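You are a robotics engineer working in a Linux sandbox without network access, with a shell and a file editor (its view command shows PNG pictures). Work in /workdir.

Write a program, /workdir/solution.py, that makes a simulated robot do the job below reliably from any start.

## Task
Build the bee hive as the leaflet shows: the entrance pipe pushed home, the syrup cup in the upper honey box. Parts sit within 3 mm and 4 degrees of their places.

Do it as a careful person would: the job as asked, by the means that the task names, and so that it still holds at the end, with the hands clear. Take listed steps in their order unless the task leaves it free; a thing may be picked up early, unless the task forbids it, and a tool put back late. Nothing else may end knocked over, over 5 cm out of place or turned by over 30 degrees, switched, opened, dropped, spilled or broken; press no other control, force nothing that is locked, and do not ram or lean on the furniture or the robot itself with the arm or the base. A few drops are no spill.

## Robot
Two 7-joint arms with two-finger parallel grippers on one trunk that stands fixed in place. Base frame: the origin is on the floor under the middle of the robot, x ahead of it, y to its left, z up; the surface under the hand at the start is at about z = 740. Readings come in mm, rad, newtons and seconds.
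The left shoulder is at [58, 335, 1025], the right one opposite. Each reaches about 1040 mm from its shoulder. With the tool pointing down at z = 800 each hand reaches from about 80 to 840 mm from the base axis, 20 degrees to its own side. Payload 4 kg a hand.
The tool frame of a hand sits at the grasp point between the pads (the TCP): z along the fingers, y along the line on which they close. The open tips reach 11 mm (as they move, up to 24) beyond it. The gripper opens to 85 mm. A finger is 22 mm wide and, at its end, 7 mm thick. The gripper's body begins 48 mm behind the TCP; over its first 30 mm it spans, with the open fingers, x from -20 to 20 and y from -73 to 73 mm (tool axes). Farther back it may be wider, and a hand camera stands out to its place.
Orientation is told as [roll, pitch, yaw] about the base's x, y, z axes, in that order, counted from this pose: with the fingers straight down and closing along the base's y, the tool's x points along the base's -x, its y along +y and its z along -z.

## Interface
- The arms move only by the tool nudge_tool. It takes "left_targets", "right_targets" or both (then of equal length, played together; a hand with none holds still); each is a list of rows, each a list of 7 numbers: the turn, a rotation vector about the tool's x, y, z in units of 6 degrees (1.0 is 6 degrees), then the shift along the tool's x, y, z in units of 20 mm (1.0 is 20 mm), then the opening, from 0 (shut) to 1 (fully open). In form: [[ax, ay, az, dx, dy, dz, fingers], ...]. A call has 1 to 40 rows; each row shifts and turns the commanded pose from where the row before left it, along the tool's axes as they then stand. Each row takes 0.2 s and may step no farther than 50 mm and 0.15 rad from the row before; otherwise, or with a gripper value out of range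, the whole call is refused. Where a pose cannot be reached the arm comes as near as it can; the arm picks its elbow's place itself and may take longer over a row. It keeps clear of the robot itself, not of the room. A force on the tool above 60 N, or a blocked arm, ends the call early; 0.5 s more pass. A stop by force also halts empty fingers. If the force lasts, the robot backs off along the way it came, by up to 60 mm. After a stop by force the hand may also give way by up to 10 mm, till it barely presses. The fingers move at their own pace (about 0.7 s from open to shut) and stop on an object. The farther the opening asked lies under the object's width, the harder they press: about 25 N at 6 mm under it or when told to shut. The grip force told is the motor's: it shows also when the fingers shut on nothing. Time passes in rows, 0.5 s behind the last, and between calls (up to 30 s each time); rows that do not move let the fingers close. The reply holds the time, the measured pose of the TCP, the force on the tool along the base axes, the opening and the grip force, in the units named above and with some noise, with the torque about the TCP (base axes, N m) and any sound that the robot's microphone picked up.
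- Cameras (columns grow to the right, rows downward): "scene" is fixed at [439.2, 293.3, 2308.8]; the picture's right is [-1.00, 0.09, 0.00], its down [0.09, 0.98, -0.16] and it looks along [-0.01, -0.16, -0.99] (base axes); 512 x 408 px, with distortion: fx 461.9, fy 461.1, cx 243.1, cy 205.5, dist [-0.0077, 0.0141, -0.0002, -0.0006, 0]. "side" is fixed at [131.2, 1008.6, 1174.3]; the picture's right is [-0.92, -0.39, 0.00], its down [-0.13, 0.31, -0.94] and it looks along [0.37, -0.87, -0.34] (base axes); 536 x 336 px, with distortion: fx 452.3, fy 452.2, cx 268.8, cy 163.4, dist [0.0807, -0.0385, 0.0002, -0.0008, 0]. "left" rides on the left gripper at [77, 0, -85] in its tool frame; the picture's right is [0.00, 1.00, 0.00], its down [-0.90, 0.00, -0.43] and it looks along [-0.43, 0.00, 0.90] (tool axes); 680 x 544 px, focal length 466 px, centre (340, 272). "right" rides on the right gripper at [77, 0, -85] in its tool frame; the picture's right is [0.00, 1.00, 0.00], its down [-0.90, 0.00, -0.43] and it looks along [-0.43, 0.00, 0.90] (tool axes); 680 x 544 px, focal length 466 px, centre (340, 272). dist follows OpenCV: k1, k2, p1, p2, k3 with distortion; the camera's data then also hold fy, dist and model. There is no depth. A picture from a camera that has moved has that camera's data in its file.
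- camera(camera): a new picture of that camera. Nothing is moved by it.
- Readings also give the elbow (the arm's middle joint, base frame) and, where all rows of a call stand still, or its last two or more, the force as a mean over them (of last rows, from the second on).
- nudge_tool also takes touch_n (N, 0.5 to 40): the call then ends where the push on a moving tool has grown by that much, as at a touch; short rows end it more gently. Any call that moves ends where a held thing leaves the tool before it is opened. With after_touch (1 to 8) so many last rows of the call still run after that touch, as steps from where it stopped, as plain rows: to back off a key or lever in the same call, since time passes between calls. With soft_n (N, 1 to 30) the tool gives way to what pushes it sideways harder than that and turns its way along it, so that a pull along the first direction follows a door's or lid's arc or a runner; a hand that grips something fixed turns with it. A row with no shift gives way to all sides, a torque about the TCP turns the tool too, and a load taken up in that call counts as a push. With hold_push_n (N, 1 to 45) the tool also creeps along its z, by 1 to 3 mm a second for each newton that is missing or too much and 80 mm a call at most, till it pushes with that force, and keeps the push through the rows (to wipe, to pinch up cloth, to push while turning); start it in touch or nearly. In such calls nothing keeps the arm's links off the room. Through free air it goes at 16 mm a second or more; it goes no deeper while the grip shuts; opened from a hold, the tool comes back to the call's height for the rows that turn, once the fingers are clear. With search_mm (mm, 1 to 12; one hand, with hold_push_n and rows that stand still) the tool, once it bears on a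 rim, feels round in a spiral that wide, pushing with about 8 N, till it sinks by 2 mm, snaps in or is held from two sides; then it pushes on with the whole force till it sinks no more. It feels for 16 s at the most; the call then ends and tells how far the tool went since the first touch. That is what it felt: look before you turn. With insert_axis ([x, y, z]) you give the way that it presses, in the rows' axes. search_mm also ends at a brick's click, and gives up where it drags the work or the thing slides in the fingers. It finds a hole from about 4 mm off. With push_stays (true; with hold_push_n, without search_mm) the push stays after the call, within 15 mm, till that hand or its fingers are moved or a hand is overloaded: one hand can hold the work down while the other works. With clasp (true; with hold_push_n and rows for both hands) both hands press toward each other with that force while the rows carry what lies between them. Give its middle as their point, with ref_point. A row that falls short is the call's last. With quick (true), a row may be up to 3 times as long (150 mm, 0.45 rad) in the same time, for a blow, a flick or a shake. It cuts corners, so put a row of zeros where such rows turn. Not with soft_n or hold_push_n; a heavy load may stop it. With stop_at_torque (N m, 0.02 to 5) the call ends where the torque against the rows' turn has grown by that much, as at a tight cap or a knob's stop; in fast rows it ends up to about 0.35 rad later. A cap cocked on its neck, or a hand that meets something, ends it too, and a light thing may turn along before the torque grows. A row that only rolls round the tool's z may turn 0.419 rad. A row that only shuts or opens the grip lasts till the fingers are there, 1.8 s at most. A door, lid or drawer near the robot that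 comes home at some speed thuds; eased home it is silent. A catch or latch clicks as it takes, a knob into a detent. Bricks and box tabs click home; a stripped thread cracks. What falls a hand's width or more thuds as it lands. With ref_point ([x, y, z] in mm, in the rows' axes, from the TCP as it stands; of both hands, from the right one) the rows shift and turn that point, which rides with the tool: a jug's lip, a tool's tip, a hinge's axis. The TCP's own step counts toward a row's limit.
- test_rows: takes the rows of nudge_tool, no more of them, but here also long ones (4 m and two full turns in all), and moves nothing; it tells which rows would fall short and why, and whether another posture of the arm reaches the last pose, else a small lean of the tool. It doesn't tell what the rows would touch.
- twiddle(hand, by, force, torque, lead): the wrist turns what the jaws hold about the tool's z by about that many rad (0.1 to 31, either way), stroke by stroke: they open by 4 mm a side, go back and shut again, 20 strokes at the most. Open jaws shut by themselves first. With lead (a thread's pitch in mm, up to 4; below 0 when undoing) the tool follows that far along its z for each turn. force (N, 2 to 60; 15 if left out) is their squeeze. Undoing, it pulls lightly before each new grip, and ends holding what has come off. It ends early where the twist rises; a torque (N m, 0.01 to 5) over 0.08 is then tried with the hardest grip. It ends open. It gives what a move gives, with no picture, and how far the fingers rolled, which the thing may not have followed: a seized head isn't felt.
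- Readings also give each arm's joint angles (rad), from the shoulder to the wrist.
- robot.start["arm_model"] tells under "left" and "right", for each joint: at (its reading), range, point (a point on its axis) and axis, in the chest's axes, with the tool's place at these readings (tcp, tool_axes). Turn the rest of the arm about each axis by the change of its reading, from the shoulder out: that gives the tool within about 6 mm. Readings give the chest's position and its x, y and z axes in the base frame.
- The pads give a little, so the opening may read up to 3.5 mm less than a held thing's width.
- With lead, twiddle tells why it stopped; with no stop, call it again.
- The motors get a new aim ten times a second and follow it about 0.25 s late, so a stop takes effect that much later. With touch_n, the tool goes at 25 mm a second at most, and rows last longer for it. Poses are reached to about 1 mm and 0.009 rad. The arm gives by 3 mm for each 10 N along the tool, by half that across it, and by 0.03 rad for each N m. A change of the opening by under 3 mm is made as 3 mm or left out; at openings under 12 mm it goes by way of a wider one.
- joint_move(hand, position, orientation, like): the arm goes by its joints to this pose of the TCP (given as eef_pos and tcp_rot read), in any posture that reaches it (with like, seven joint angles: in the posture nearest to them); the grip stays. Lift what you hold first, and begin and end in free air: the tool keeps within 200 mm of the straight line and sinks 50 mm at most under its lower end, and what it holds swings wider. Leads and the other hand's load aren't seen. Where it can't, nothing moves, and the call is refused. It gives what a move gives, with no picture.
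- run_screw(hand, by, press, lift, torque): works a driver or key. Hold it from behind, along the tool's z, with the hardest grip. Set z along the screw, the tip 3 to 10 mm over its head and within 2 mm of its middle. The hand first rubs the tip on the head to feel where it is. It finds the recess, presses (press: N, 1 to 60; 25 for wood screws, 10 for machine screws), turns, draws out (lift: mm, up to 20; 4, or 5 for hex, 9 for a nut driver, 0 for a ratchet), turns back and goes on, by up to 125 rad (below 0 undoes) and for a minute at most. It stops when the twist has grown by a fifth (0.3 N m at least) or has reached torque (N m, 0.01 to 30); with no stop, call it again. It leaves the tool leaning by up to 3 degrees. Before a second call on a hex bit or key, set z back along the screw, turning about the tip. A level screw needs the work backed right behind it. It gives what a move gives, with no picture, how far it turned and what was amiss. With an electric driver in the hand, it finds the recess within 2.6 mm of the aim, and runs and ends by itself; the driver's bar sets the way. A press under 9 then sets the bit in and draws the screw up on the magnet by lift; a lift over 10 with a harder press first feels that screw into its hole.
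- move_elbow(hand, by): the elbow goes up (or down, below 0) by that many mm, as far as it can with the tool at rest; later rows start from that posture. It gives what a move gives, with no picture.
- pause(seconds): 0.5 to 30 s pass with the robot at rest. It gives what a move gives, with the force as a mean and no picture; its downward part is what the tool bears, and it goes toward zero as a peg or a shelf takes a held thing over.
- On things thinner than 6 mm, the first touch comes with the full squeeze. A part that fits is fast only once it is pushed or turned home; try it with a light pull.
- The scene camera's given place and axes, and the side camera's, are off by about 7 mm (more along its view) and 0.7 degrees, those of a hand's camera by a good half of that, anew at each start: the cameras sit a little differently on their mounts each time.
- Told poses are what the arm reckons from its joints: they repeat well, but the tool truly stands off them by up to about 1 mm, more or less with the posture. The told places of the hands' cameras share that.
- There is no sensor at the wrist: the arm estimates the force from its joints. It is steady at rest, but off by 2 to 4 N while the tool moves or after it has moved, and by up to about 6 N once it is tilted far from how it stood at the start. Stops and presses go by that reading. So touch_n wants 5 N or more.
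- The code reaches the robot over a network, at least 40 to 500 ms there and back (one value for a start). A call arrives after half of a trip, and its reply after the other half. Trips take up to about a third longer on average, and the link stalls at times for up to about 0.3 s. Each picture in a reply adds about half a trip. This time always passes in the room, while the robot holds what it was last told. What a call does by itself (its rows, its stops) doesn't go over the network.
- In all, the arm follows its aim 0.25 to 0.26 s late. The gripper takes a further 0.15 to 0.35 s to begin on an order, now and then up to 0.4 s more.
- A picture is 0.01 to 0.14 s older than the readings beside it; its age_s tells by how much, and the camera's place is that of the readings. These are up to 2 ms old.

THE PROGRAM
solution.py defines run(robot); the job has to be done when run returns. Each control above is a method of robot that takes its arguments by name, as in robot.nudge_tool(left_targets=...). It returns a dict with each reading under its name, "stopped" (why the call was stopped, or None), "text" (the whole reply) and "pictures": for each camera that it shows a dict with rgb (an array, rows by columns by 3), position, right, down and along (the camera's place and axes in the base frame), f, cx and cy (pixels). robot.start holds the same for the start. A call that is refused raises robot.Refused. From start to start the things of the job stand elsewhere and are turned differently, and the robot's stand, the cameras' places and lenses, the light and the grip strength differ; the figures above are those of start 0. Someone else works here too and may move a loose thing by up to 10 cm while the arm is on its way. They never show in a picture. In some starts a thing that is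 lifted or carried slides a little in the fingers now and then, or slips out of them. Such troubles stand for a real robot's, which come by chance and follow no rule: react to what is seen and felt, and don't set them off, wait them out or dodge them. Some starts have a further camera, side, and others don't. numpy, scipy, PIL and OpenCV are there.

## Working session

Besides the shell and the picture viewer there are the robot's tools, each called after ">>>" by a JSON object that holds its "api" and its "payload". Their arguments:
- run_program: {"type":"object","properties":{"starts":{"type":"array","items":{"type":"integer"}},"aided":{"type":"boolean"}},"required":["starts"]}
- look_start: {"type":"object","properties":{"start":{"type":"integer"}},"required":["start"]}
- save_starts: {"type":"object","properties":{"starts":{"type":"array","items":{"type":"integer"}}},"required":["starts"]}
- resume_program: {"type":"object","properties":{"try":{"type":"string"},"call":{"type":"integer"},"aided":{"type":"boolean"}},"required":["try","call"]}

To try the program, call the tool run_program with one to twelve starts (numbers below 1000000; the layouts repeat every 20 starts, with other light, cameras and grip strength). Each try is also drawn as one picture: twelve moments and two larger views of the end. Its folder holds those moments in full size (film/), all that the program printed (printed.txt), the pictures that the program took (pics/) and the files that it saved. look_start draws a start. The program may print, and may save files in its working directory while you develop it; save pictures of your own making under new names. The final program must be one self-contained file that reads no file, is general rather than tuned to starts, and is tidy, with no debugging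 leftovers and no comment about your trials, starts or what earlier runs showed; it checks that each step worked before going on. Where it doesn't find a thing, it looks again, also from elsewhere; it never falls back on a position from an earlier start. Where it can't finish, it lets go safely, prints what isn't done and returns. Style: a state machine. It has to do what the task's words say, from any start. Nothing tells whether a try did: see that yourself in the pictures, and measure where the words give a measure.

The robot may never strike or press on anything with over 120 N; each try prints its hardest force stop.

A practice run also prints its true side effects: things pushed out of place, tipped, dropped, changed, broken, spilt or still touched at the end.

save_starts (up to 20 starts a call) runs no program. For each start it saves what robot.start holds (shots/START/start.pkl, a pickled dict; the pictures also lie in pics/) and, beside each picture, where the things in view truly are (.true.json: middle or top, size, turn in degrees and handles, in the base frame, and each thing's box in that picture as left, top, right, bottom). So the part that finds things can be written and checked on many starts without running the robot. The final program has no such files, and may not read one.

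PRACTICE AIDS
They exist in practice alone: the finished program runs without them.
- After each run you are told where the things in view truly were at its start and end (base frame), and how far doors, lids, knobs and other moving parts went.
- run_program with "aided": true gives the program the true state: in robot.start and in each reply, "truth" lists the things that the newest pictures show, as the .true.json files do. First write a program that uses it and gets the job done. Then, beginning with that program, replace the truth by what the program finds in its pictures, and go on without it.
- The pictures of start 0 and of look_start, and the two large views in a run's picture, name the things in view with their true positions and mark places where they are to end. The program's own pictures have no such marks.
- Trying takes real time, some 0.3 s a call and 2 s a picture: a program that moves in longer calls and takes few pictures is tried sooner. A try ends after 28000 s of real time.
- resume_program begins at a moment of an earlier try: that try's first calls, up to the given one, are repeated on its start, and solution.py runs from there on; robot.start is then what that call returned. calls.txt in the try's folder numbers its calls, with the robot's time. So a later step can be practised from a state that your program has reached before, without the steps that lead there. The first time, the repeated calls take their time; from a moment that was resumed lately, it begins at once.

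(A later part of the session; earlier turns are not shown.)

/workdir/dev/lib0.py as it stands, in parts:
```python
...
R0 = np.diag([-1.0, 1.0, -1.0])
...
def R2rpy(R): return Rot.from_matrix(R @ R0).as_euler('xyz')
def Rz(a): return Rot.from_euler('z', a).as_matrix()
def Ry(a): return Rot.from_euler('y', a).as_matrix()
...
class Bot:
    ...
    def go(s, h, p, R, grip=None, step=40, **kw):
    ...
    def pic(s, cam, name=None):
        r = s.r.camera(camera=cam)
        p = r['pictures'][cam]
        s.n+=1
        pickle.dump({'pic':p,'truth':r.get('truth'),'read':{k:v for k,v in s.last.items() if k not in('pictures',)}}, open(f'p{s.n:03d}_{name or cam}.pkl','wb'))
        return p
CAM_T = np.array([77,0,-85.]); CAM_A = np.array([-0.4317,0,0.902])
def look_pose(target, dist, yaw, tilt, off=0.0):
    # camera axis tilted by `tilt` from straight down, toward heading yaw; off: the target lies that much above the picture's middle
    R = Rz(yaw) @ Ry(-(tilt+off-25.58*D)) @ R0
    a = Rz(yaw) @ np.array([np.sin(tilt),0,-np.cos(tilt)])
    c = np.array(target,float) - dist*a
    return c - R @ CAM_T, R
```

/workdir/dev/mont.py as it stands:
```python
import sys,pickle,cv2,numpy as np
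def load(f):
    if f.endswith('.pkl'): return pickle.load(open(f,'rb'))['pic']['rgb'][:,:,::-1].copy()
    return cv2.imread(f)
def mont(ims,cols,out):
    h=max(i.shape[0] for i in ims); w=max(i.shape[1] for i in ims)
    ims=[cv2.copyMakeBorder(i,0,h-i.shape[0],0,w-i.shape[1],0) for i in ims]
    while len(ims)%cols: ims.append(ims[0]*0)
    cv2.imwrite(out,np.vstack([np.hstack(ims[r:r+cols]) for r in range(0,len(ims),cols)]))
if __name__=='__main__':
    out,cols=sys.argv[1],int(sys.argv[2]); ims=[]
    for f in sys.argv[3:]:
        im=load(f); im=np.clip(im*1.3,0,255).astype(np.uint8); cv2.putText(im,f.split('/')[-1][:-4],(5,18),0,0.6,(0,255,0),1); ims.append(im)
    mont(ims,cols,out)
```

View /tmp/a.png

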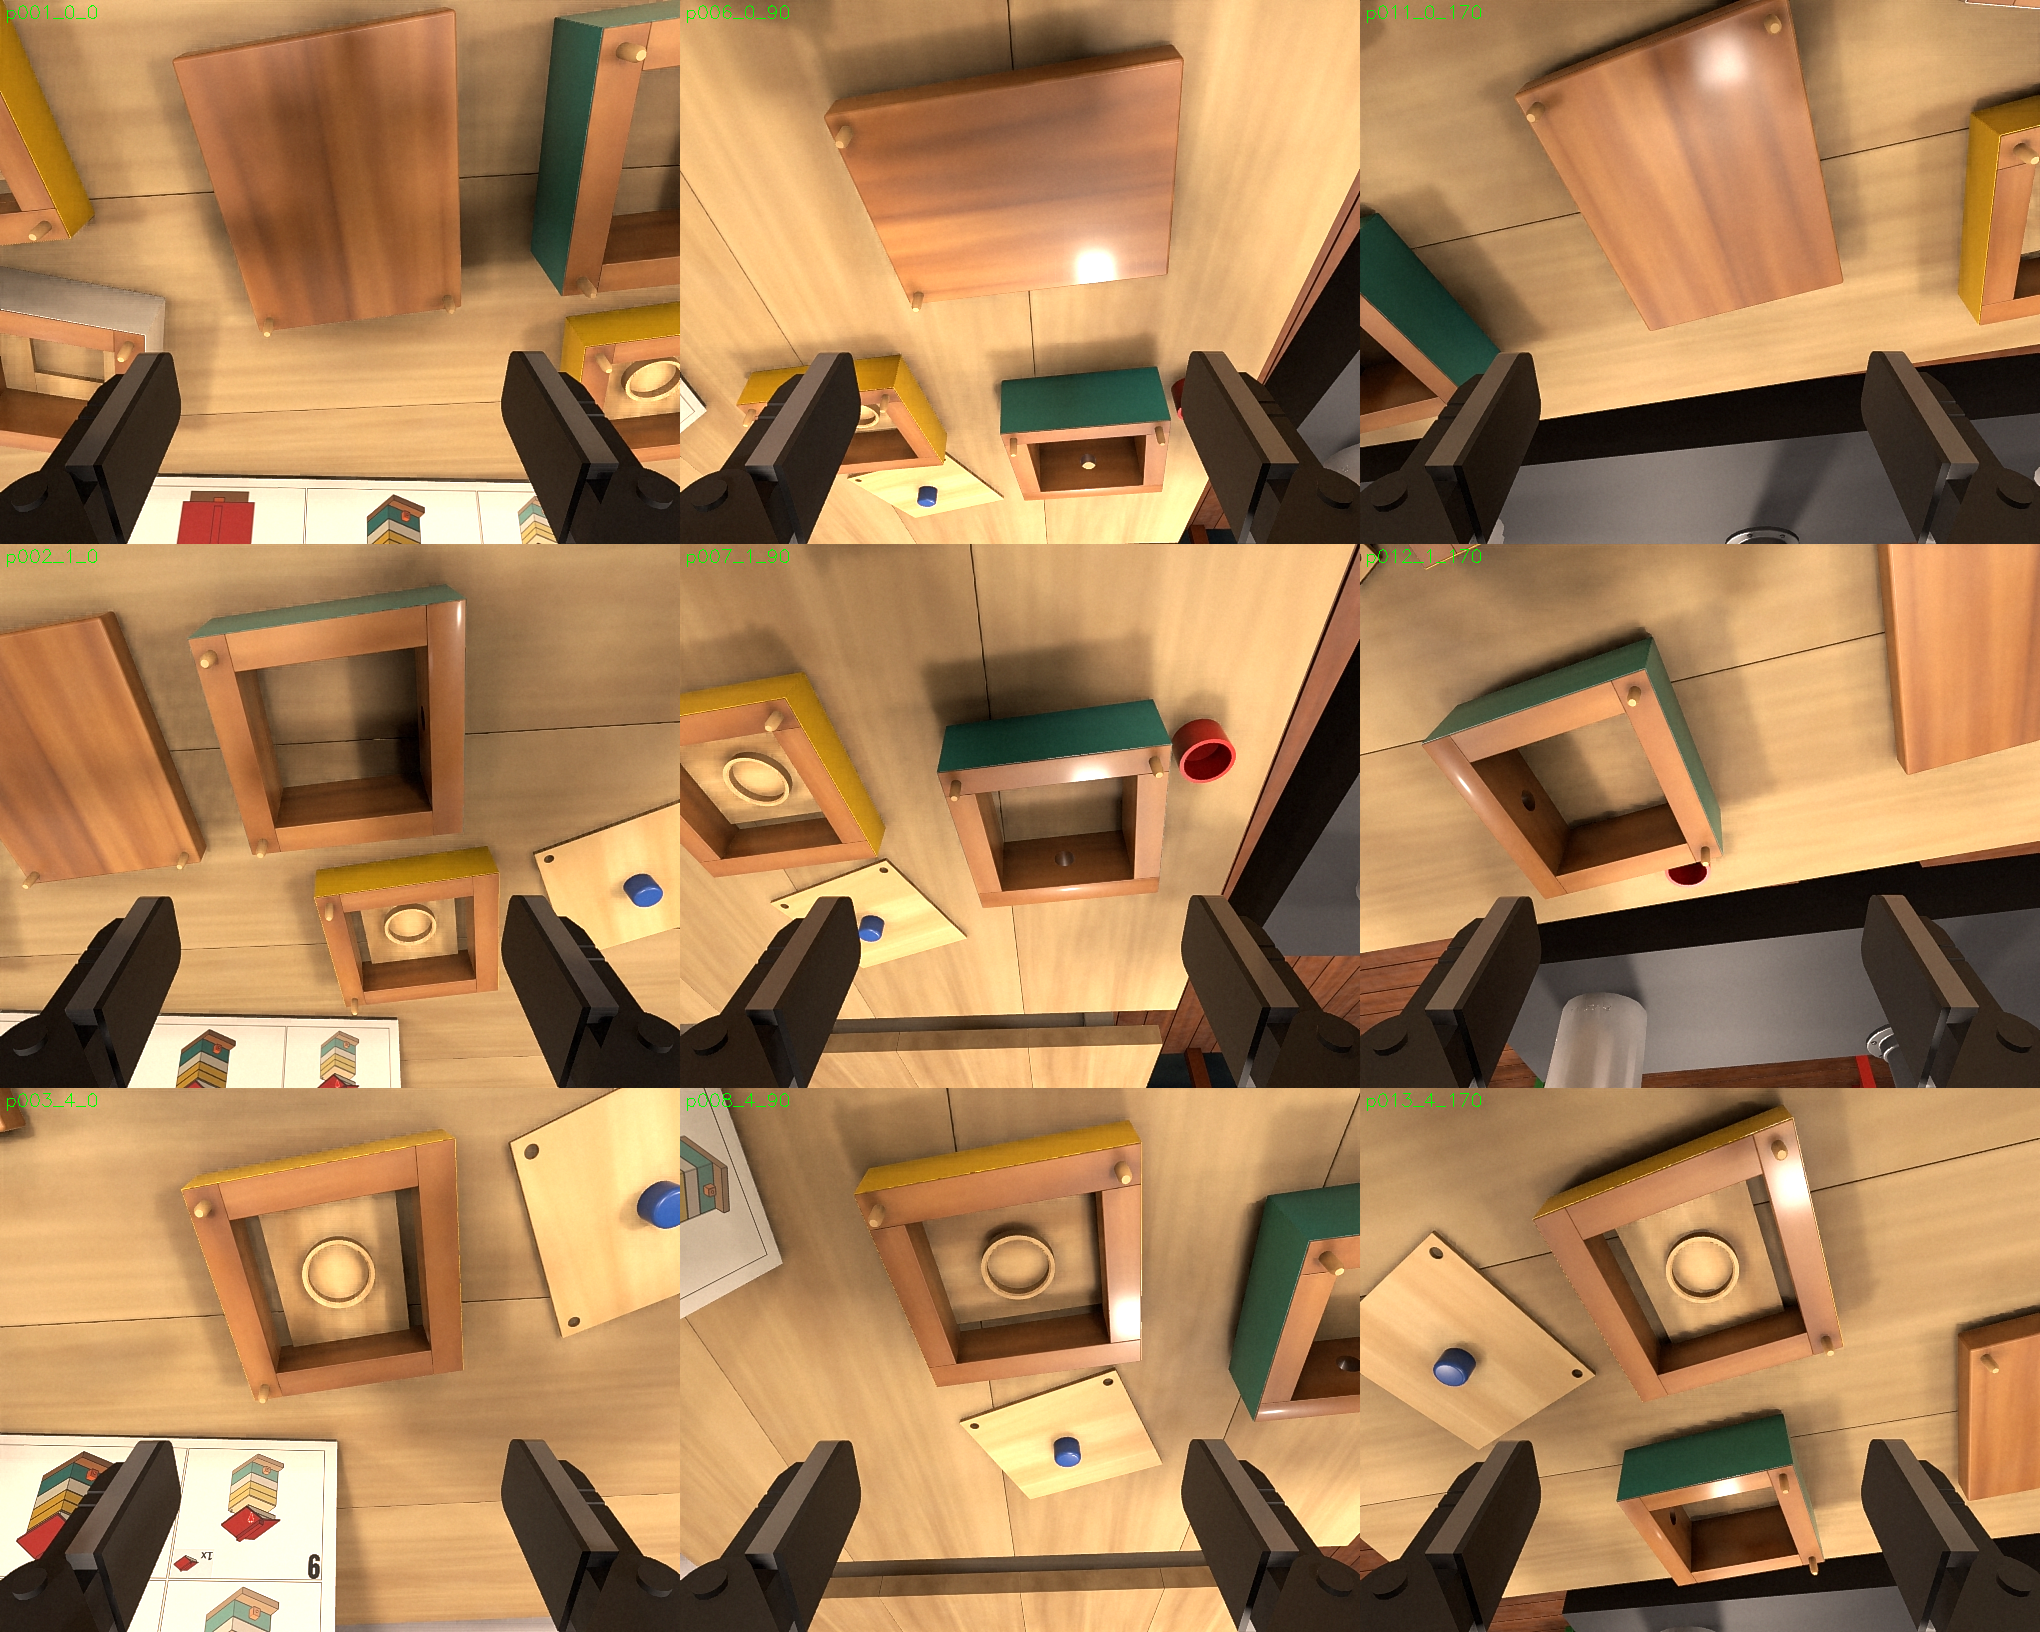

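View /tmp/b.png

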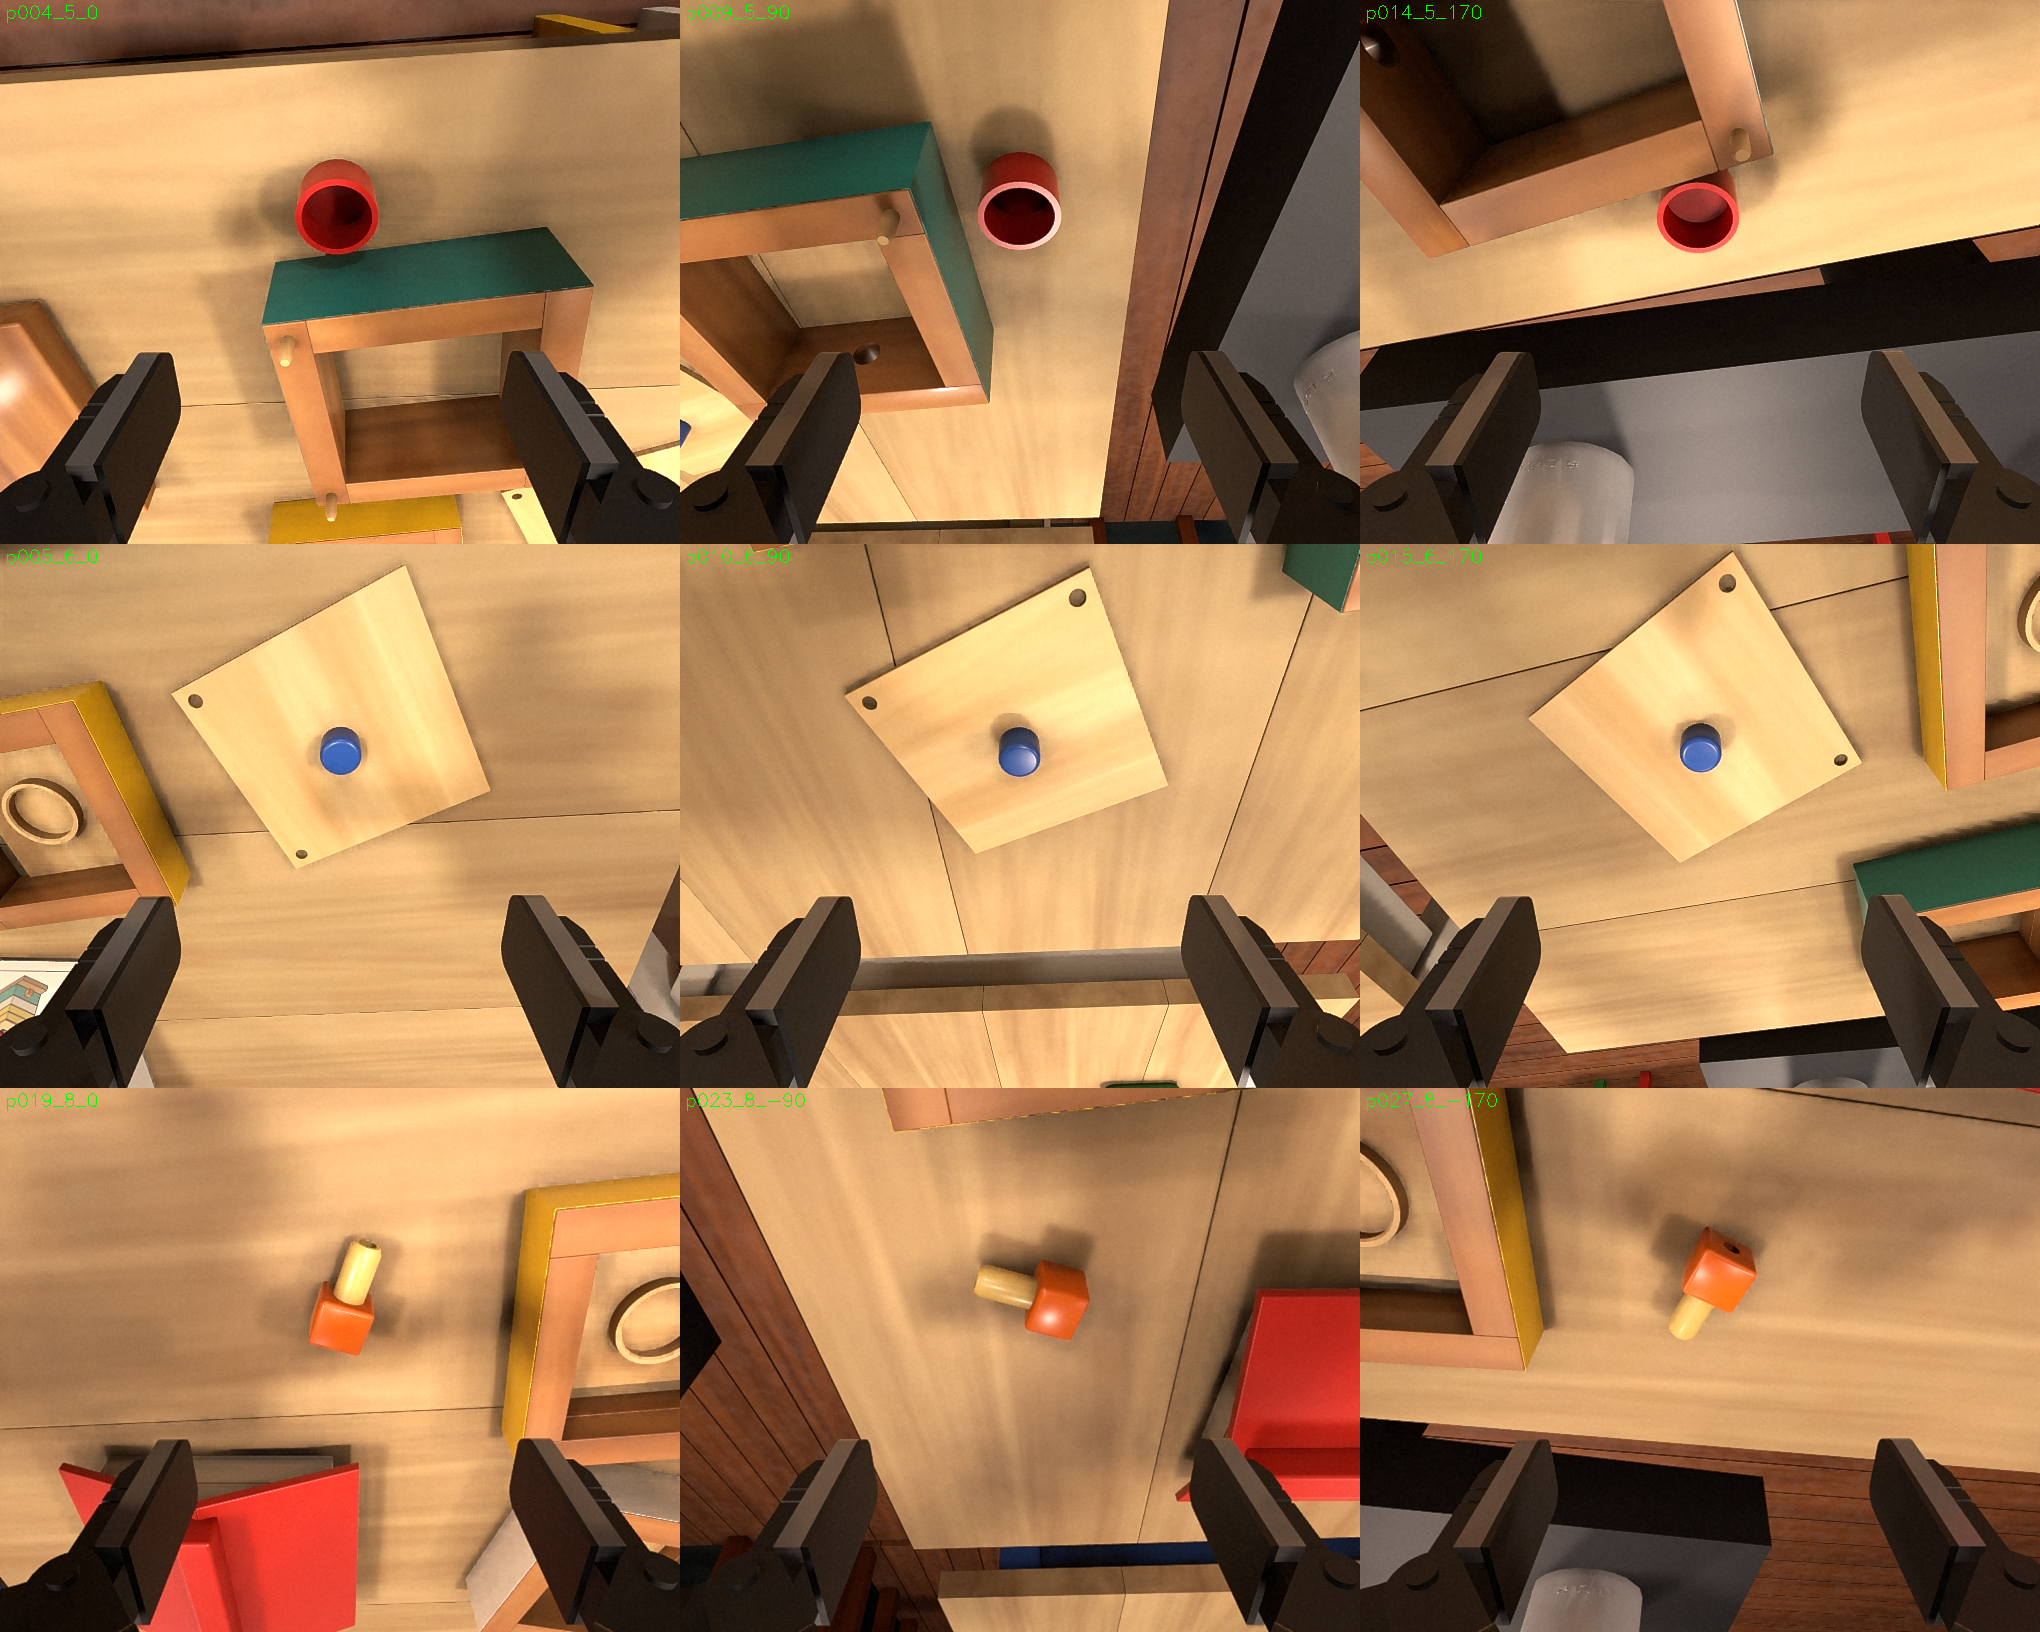

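View /tmp/c.png

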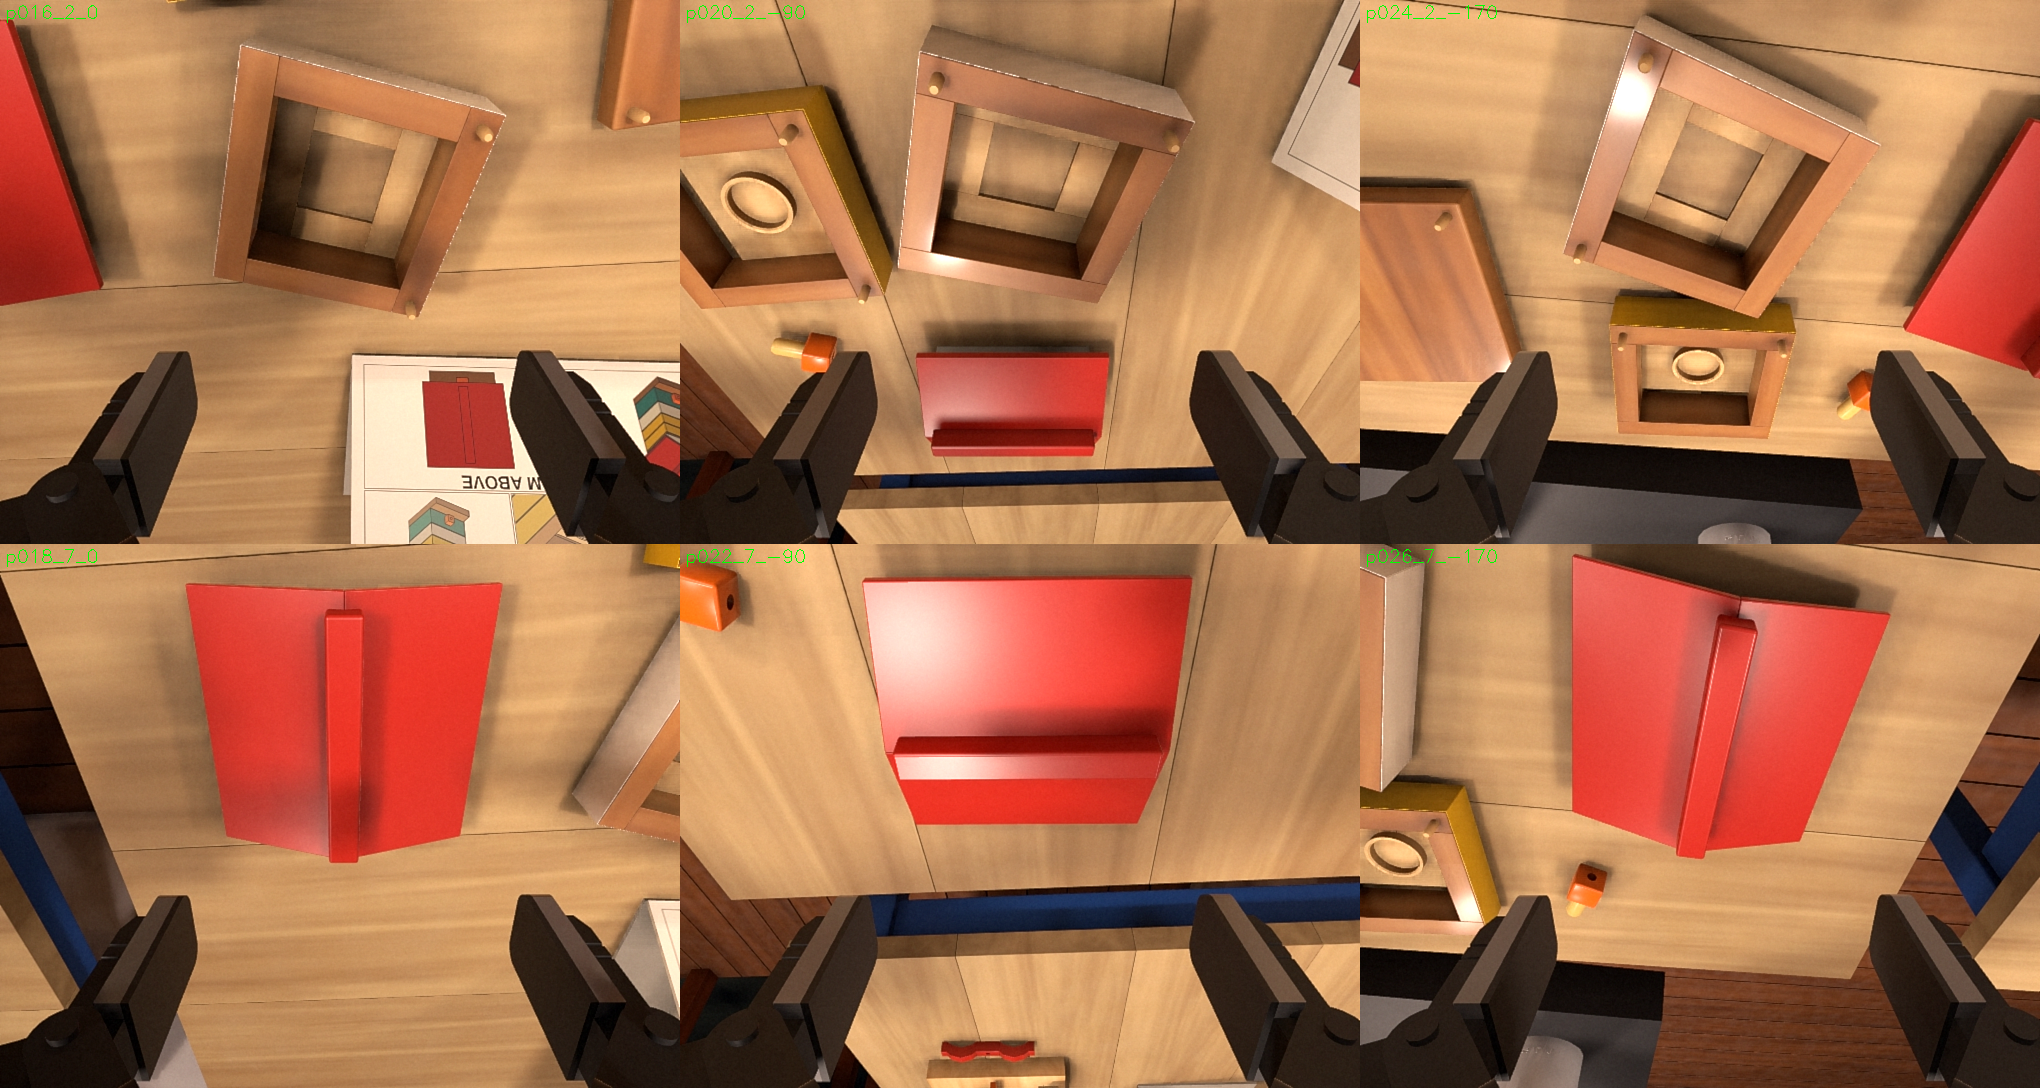

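```bash
cd /workdir; cat >> dev/lib0.py <<'EOF'
def _set(s,h,gap,n=4,**kw):
    s.grip[h]=gap/85
    s.last=s.r.nudge_tool(**{h+'_targets':[[0,0,0,0,0,0,gap/85]]*n},**kw)
    print('grip',h,gap,'->',s.last[h+'_finger_gap'],s.last[h+'_grasp_force'],'F',s.last[h+'_force'],s.last[h+'_moment'],s.last['stopped'],s.last['t'])
Bot.set=_set
def _pause(s,h,t=1):
    s.last=s.r.pause(seconds=t); print('pause F',s.last[h+'_force'],s.last[h+'_moment'],'gap',s.last[h+'_finger_gap'],s.last[h+'_grasp_force'])
Bot.pause=_pause
EOF
cat dev/lib0.py > solution.py; cat >> solution.py <<'EOF'
def run(robot):
    b = Bot(robot)
    T = robot.start['truth']
    h='right'
    b.go('left',[400,300,1050],R0)
    R=Rz(-180*D)@R0
    b.go(h,[547,-446,950],Rz(-90*D)@R0,grip=45/85)
    b.go(h,[547,-446,900],R)
    b.pic(h,'roofabove')
    b.go(h,[547,-446,814],R,touch_n=10)
    b.pause(h)
    b.pic(h,'roofpre')
    b.set(h,0); b.pic(h,'roofgrip')
    b.go(h,[547,-446,900],R); b.pause(h); b.pic(h,'rooflift')
    b.go(h,[500,-150,1150],R); b.pause(h)
    p,Rl=look_pose([500,-150,1105],270,-60*D,125*D,off=8*D)
    print(p,R2rpy(Rl))
    # camera on top, looking up and across
    Rl=Rz(-70*D)@Ry(-150*D)@R0@Rz(np.pi)
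    a=Rl@CAM_A; c=np.array([500,-150,1105])-270*a; p=c-Rl@CAM_T; print(p,a)
    Rl=Rz(-70*D)@Ry(-100*D)@R0
    a=Rl@CAM_A; c=np.array([500,-150,1105])-280*a; p=c-Rl@CAM_T; print(p,a)
    b.go('left',[p[0],p[1]+100,1050],Rz(-50*D)@Ry(-50*D)@R0)
    b.go('left',p,Rl); b.pic('left','roofunder')
    b.go(h,[500,-150,1150],Rz(-90*D)@R0); b.pic('left','roofunder')
    b.go(h,[547,-446,1000],R); b.go(h,[547,-446,825],R); b.go(h,[547,-446,810],R,touch_n=6); b.set(h,45); b.go(h,[547,-446,900],R)
    # honey box: back wall
    t=T[3]; c=np.array(t['centre']); y=t['yaw']*D
    g=c+Rz(y)@[0,55,0]; R=Rz(y)@R0
    b.go(h,[g[0],g[1],900],R); b.pic(h,'hpre0')
    b.go(h,[g[0],g[1],774-22+24],R,touch_n=10); b.pause(h); b.pic(h,'hpre')
    b.set(h,0); b.pic(h,'hgrip')
    b.go(h,[g[0],g[1],900],R); b.pause(h); b.pic(h,'hlift')
    for gap in (14,10,5,1,0):
        b.set(h,gap); b.pause(h)
    b.pic(h,'hlift2')
    b.go(h,[555,-150,1140],R); b.pic('left','hunder')
    b.go(h,[g[0],g[1],1000],R);b.go(h,[g[0],g[1],790],R); b.go(h,[g[0],g[1],770],R,touch_n=6); print(b.last['text']); b.set(h,45); b.go(h,[g[0],g[1],900],R)
EOF
```

```text
(no output)
```

>>> {"api": "run_program", "payload": {"starts": [2], "aided": true}}

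```text
start 2: the program ran to its end; ended at 88 s after 52 calls; force stops 0; side effects: none; picture: runs/005_start2/film.png
truly, at the start (base frame, mm): hive floor middle [431.0, -11.0, 757.0], turned -81.0 degrees; nest box middle [401.0, 165.0, 771.0], turned -173.0 degrees; brood box middle [556.0, -206.0, 766.0], turned -14.0 degrees; honey box middle [389.0, -228.0, 762.0], turned -84.0 degrees; honey box middle [579.0, 221.0, 762.0], turned -170.0 degrees; syrup cup middle [283.0, 194.0, 752.0], turned 29.0 degrees; inner cover middle [539.0, 396.0, 750.0], turned -153.0 degrees; hive roof middle [547.0, -446.0, 772.0], turned 90.0 degrees; entrance pipe middle [373.0, -372.0, 752.0], turned 72.0 degrees; hive leaflet middle [804.0, 7.0, 873.0], turned -92.0 degrees
truly, at the end (base frame, mm): hive floor middle [431.0, -11.0, 757.0], turned -81.0 degrees; nest box middle [401.0, 165.0, 771.0], turned -173.0 degrees; brood box middle [556.0, -206.0, 766.0], turned -14.0 degrees; honey box middle [388.0, -229.0, 762.0], turned -84.0 degrees; honey box middle [579.0, 221.0, 762.0], turned -170.0 degrees; syrup cup middle [283.0, 194.0, 752.0], turned 29.0 degrees; inner cover middle [539.0, 396.0, 750.0], turned -153.0 degrees; hive roof middle [546.0, -446.0, 772.0], turned 90.0 degrees; entrance pipe middle [373.0, -372.0, 752.0], turned 72.0 degrees; hive leaflet middle [804.0, 7.0, 873.0], turned -92.0 degrees
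, 0.13] None 62.6
pause F [0.6, -0.7, -0.9] [-0.15, 0.13, 0.11] gap 18.1 26.6
grip right 10 -> 18.1 43.8 F [0.7, -0.5, -1.6] [-0.26, 0.1, 0.11] None 65.7
pause F [0.8, -0.5, -1.4] [-0.26, 0.1, 0.1] gap 18.1 43.8
grip right 5 -> 18.1 43.7 F [0.6, -0.5, -1.4] [-0.25, 0.08, 0.1] None 68.8
pause F [0.8, -0.5, -1.5] [-0.28, 0.09, 0.12] gap 18.1 43.6
grip right 1 -> 18.1 43.9 F [0.9, -0.3, -1.3] [-0.29, 0.1, 0.12] None 71.8
pause F [0.8, -0.5, -1.5] [-0.28, 0.09, 0.11] gap 18.1 43.5
grip right 0 -> 18.1 43.7 F [0.9, -0.3, -1.3] [-0.28, 0.09, 0.12] None 74.9
pause F [0.6, -0.4, -1.4] [-0.28, 0.07, 0.12] gap 18.1 43.1
go right [ 555 -150 1140] err [0.  0.6 0. ] [ 0.    0.   -0.34] stop None t 78.7 pics [] q [0.094, 0.614, -0.642, 0.796, 0.363, 1.817, 1.119]
go right [ 443.7 -222.3 1000. ] err [ 0.  -0.5 -0.1] [-0.15 -0.25  0.12] stop None t 80.6 pics [] q [-0.244, 0.337, -0.693, 1.693, 0.234, 1.194, 1.171]
go right [ 443.7 -222.3  790. ] err [-0.4  0.2  0. ] [-0.28 -0.03  0.18] stop None t 82.5 pics [] q [-0.065, 0.67, -0.485, 1.995, 0.543, 0.607, 0.89]
go right [ 443.7 -222.3  770. ] err [ 0.1 -0.9  6.1] [0.27 0.14 0.12] stop stopped in row 1 (right hand): the force on the tool changed by as much as was asked; the commanded pose now lies on the row's line, as far along as the tool got t 84.0 pics [] q [-0.061, 0.7, -0.468, 2.0, 0.56, 0.569, 0.885]
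t: 84.0
left_eef_pos: [446.2, -2.1, 1032.8]
left_tcp_rot: [-3.136, -1.4, 1.913]
left_force: [-0.5, -2.0, -1.6]
left_moment: [-0.69, 0.22, -0.26]
left_finger_gap: 85.1
left_grasp_force: 0.0
left_joint angles: [-0.635, 2.056, -1.759, 2.356, 2.791, 0.473, 2.286]
left_elbow: [353.8, 563.1, 834.0]
right_eef_pos: [443.8, -223.2, 776.1]
right_tcp_rot: [-0.002, 0.005, -1.464]
right_force: [0.2, 0.4, 0.7]
right_moment: [0.12, -0.2, 0.13]
right_finger_gap: 18.1
right_grasp_force: 43.9
right_joint angles: [-0.061, 0.7, -0.468, 2.0, 0.56, 0.569, 0.885]
right_elbow: [328.0, -353.0, 1348.0]
right joints allow a turn about the tool's z of: [5.585, -2.793]
chest position: [0.1, 0.1, 1024.9]
chest axes: [[1.0, 0.0, 0.0], [0.0, 1.0, 0.0], [0.0, 0.0, 1.0]]
stopped in row 1 (right hand): the force on the tool changed by as much as was asked; the commanded pose now lies on the row's line, as far along as the tool got
grip right 45 -> 45.1 0.0 F [0.0, -0.6, 1.2] [0.17, -0.05, 0.05] None 86.2
go right [ 443.7 -222.3  900. ] err [-0.2  0.1  0.2] [-0.28 -0.03  0.23] stop None t 87.7 pics [] q [-0.192, 0.476, -0.649, 1.873, 0.363, 0.913, 1.047]
```

```bash
cd /workdir; R=runs/005_start2; sed -n 1,45p $R/printed.txt | cut -c1-170 | sed 's/pics \[\]//'; python3 dev/mont.py /tmp/a.png 3 $R/p00[3-6]*.pkl $R/*hgrip* $R/*hlift.* $R/*hlift2* $R/*hunder*
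```

```text
go left [ 400  300 1050] err [-0.1  0.   0.1] [-0.11 -0.17 -0.  ] stop None t 1.4  q [-0.581, 0.143, -0.757, 1.735, 0.101, 1.3, 2.943]
go right [ 547 -446  950] err [ 0.6 -0.4  0.7] [ 0.11 -0.11  0.1 ] stop None t 4.7  q [-0.581, 0.606, -0.579, 1.44, 0.339, 1.196, 1.532]
go right [ 547 -446  900] err [-0.8  0.4 -1.1] [ 0.11  0.11 -0.09] stop None t 7.9  q [-0.332, 0.597, -0.152, 1.536, 0.098, 1.018, 0.154]
go right [ 547 -446  814] err [ 0.2 -0.8  0.2] [-0.4  -0.    0.15] stop None t 12.1  q [-0.323, 0.723, -0.145, 1.625, 0.143, 0.805, 0.117]
pause F [0.5, -0.4, 1.2] [0.2, 0.23, 0.17] gap 45.1 0.1
grip right 0 -> 18.1 44.1 F [0.6, 0.9, 1.8] [-0.06, 0.02, 0.1] None 16.0
go right [ 547 -446  900] err [ 0.2 -0.5  0.3] [ 0.   -0.11  0.09] stop None t 17.4  q [-0.34, 0.597, -0.166, 1.532, 0.108, 1.021, 0.148]
pause F [-0.2, -0.4, -0.7] [0.01, -0.13, -0.02] gap 18.1 43.4
go right [ 500 -150 1150] err [0.2 0.8 1.3] [0.11 0.   0.02] stop None t 21.9  q [0.246, 0.417, -0.253, 1.005, 0.099, 1.73, -0.463]
pause F [0.2, -0.2, -1.1] [0.17, -0.07, 0.05] gap 18.1 44.3
[ 418.43935528   -8.73281945 1049.04960404] [ 3.14159265 -1.26675997  2.0943951 ]
[461.17076131 -43.31754347 987.47983248] [ 0.28211982 -0.77511783  0.56530491]
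[ 446.16760285   -2.0967044  1032.69408638] [ 0.27817616 -0.76428271  0.58177216]
go left [ 446.2   97.9 1050. ] err [-0.7 -0.   0.3] [-0.09  0.07  0.08] stop None t 26.7  q [-1.096, 0.494, -1.73, 2.236, 0.867, 0.204, 2.791]
go left [ 446.2   -2.1 1032.7] err [-0.2 -0.2 -0.1] [ 0.07  0.09 -0.08] stop None t 31.5  q [-0.635, 2.059, -1.759, 2.356, 2.791, 0.473, 2.288]
go right [ 500 -150 1150] err [ 0.8 -0.3  0.8] [-0.   -0.23 -0.3 ] stop None t 34.9  q [0.073, 0.459, -0.593, 0.998, 0.257, 1.745, 0.995]
go right [ 547 -446 1000] err [-0.6 -0.1  0.2] [-0.06  0.29 -0.03] stop None t 38.4  q [-0.328, 0.501, -0.152, 1.351, 0.079, 1.3, 0.173]
go right [ 547 -446  825] err [ 0.  -0.4  0.1] [-0.11  0.   -0.02] stop None t 40.0  q [-0.33, 0.705, -0.15, 1.616, 0.134, 0.829, 0.124]
go right [ 547 -446  810] err [0.3 0.2 8.1] [-0.11  0.   -0.03] stop stopped in row 1 (right hand): the force on the tool changed by as much as was asked; the commanded p
grip right 45 -> 45.1 0.0 F [0.6, 0.0, 1.3] [0.03, 0.11, 0.27] None 43.5
go right [ 547 -446  900] err [-0.9 -0.5  0.4] [ 0.   -0.29  0.03] stop None t 44.7  q [-0.344, 0.592, -0.166, 1.541, 0.106, 1.012, 0.15]
go right [ 443.7 -222.3  900. ] err [-0.1  0.4  0.4] [0.1  0.18 0.12] stop None t 47.9  q [-0.19, 0.476, -0.642, 1.869, 0.349, 0.915, 1.061]
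go right [ 443.7 -222.3  776. ] err [ 0.3 -0.2  0.1] [0.1  0.18 0.12] stop None t 53.9  q [-0.049, 0.7, -0.457, 1.997, 0.548, 0.572, 0.892]
pause F [-1.0, 0.1, 0.6] [-0.08, -0.16, 0.12] gap 45.1 0.1
grip right 0 -> 18.1 43.6 F [-0.5, 0.4, 0.1] [-0.01, -0.1, 0.06] None 57.7
go right [ 443.7 -222.3  900. ] err [-0.3  0.5  0.1] [0.11 0.01 0.12] stop None t 59.4  q [-0.188, 0.473, -0.639, 1.874, 0.351, 0.908, 1.059]
pause F [-0.2, -0.2, -1.2] [-0.01, -0.09, 0.14] gap 18.1 43.8
grip right 14 -> 18.1 26.6 F [0.6, -0.8, -1.1] [-0.13, 0.11, 0.13] None 62.6
pause F [0.6, -0.7, -0.9] [-0.15, 0.13, 0.11] gap 18.1 26.6
grip right 10 -> 18.1 43.8 F [0.7, -0.5, -1.6] [-0.26, 0.1, 0.11] None 65.7
pause F [0.8, -0.5, -1.4] [-0.26, 0.1, 0.1] gap 18.1 43.8
grip right 5 -> 18.1 43.7 F [0.6, -0.5, -1.4] [-0.25, 0.08, 0.1] None 68.8
pause F [0.8, -0.5, -1.5] [-0.28, 0.09, 0.12] gap 18.1 43.6
grip right 1 -> 18.1 43.9 F [0.9, -0.3, -1.3] [-0.29, 0.1, 0.12] None 71.8
pause F [0.8, -0.5, -1.5] [-0.28, 0.09, 0.11] gap 18.1 43.5
grip right 0 -> 18.1 43.7 F [0.9, -0.3, -1.3] [-0.28, 0.09, 0.12] None 74.9
pause F [0.6, -0.4, -1.4] [-0.28, 0.07, 0.12] gap 18.1 43.1
go right [ 555 -150 1140] err [0.  0.6 0. ] [ 0.    0.   -0.34] stop None t 78.7  q [0.094, 0.614, -0.642, 0.796, 0.363, 1.817, 1.119]
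go right [ 443.7 -222.3 1000. ] err [ 0.  -0.5 -0.1] [-0.15 -0.25  0.12] stop None t 80.6  q [-0.244, 0.337, -0.693, 1.693, 0.234, 1.194, 1.171]
go right [ 443.7 -222.3  790. ] err [-0.4  0.2  0. ] [-0.28 -0.03  0.18] stop None t 82.5  q [-0.065, 0.67, -0.485, 1.995, 0.543, 0.607, 0.89]
go right [ 443.7 -222.3  770. ] err [ 0.1 -0.9  6.1] [0.27 0.14 0.12] stop stopped in row 1 (right hand): the force on the tool changed by as much as was asked; the comma
t: 84.0
left_eef_pos: [446.2, -2.1, 1032.8]
left_tcp_rot: [-3.136, -1.4, 1.913]
left_force: [-0.5, -2.0, -1.6]
```

View /tmp/a.png

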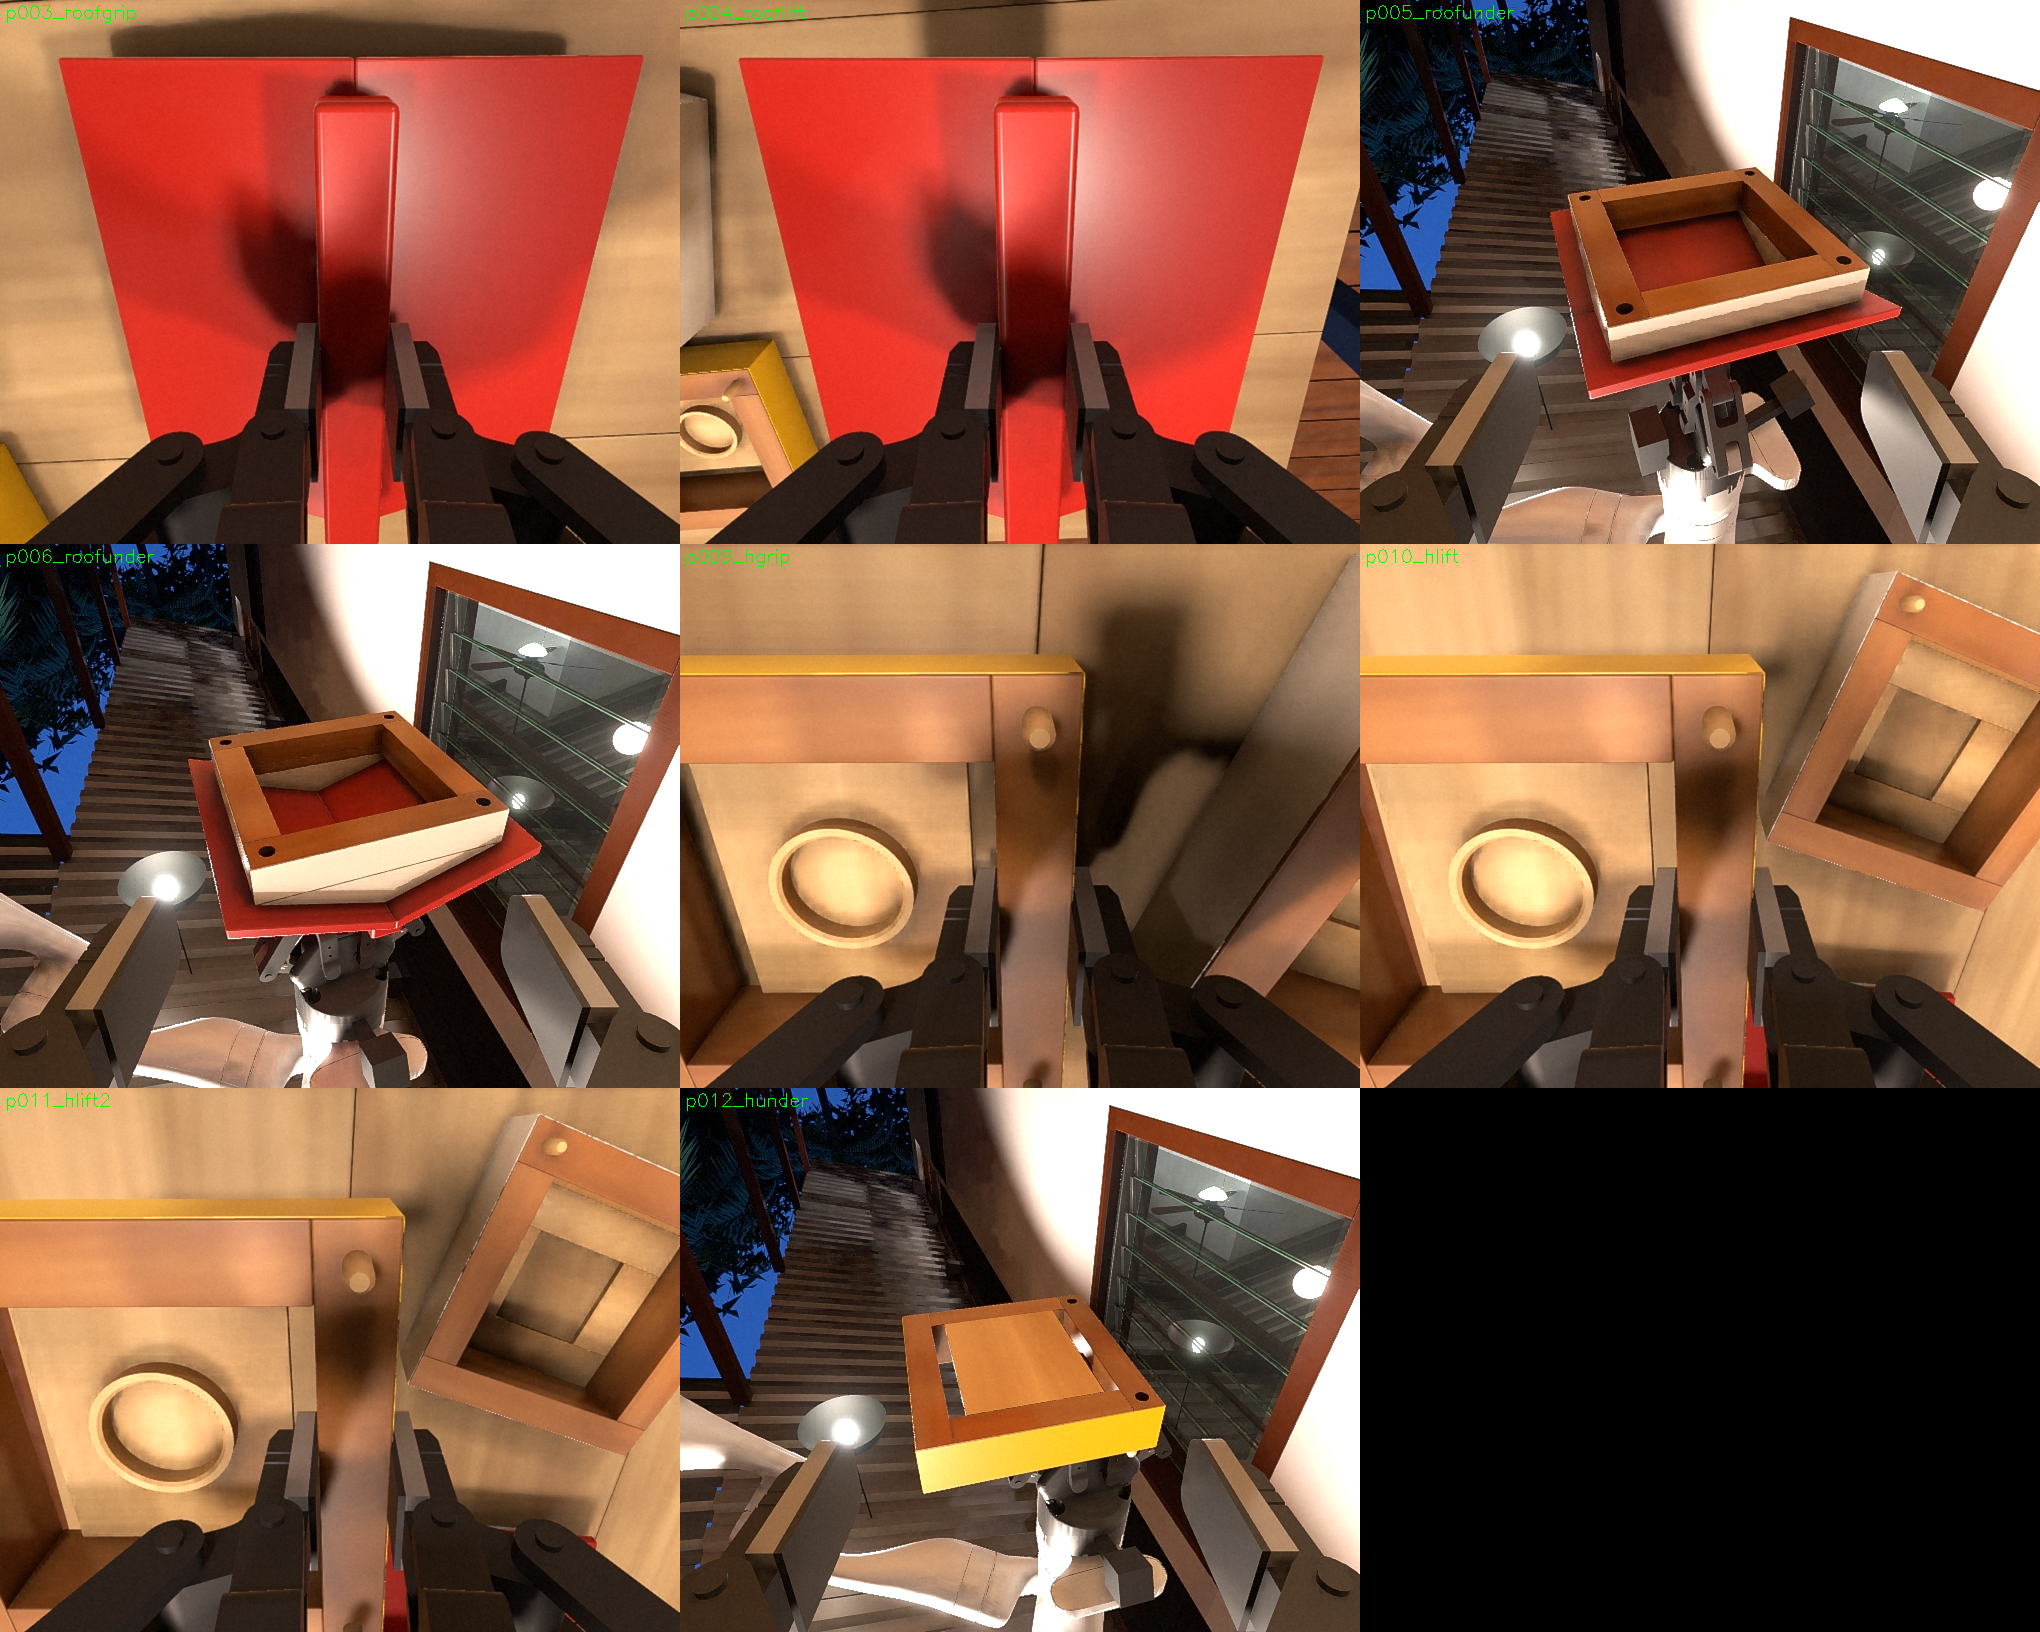

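```bash
cd /workdir; cat > dev/meas.py <<'EOF'
import pickle,sys,numpy as np,cv2,glob
def crop(f,x0,y0,x1,y1,s):
    im=pickle.load(open(f,'rb'))['pic']['rgb'][:,:,::-1]
    c=cv2.resize(np.clip(im[y0:y1,x0:x1]*1.2,0,255).astype(np.uint8),None,fx=s,fy=s,interpolation=cv2.INTER_CUBIC)
    return c
from mont import mont
g=lambda p:glob.glob(p)[0]
A='runs/004_start2/';B='runs/005_start2/'
mont([crop(g(B+'*hgrip*'),290,90,430,230,4),crop(g(A+'p009*'),150,130,290,270,4),crop(g(A+'p023*'),280,140,420,280,4),
      crop(g(A+'p019*'),280,135,420,275,4),crop(g(A+'p010*'),290,10,430,150,4),crop(g(A+'p006*'),125,60,265,200,4)],3,'/tmp/a.png')
EOF
PYTHONPATH=dev python3 dev/meas.py
```

```text
Traceback (most recent call last):
  File "/workdir/dev/meas.py", line 1, in <module>
    import pickle,sys,numpy as np,cv2,glob
ModuleNotFoundError: No module named 'cv2'
```

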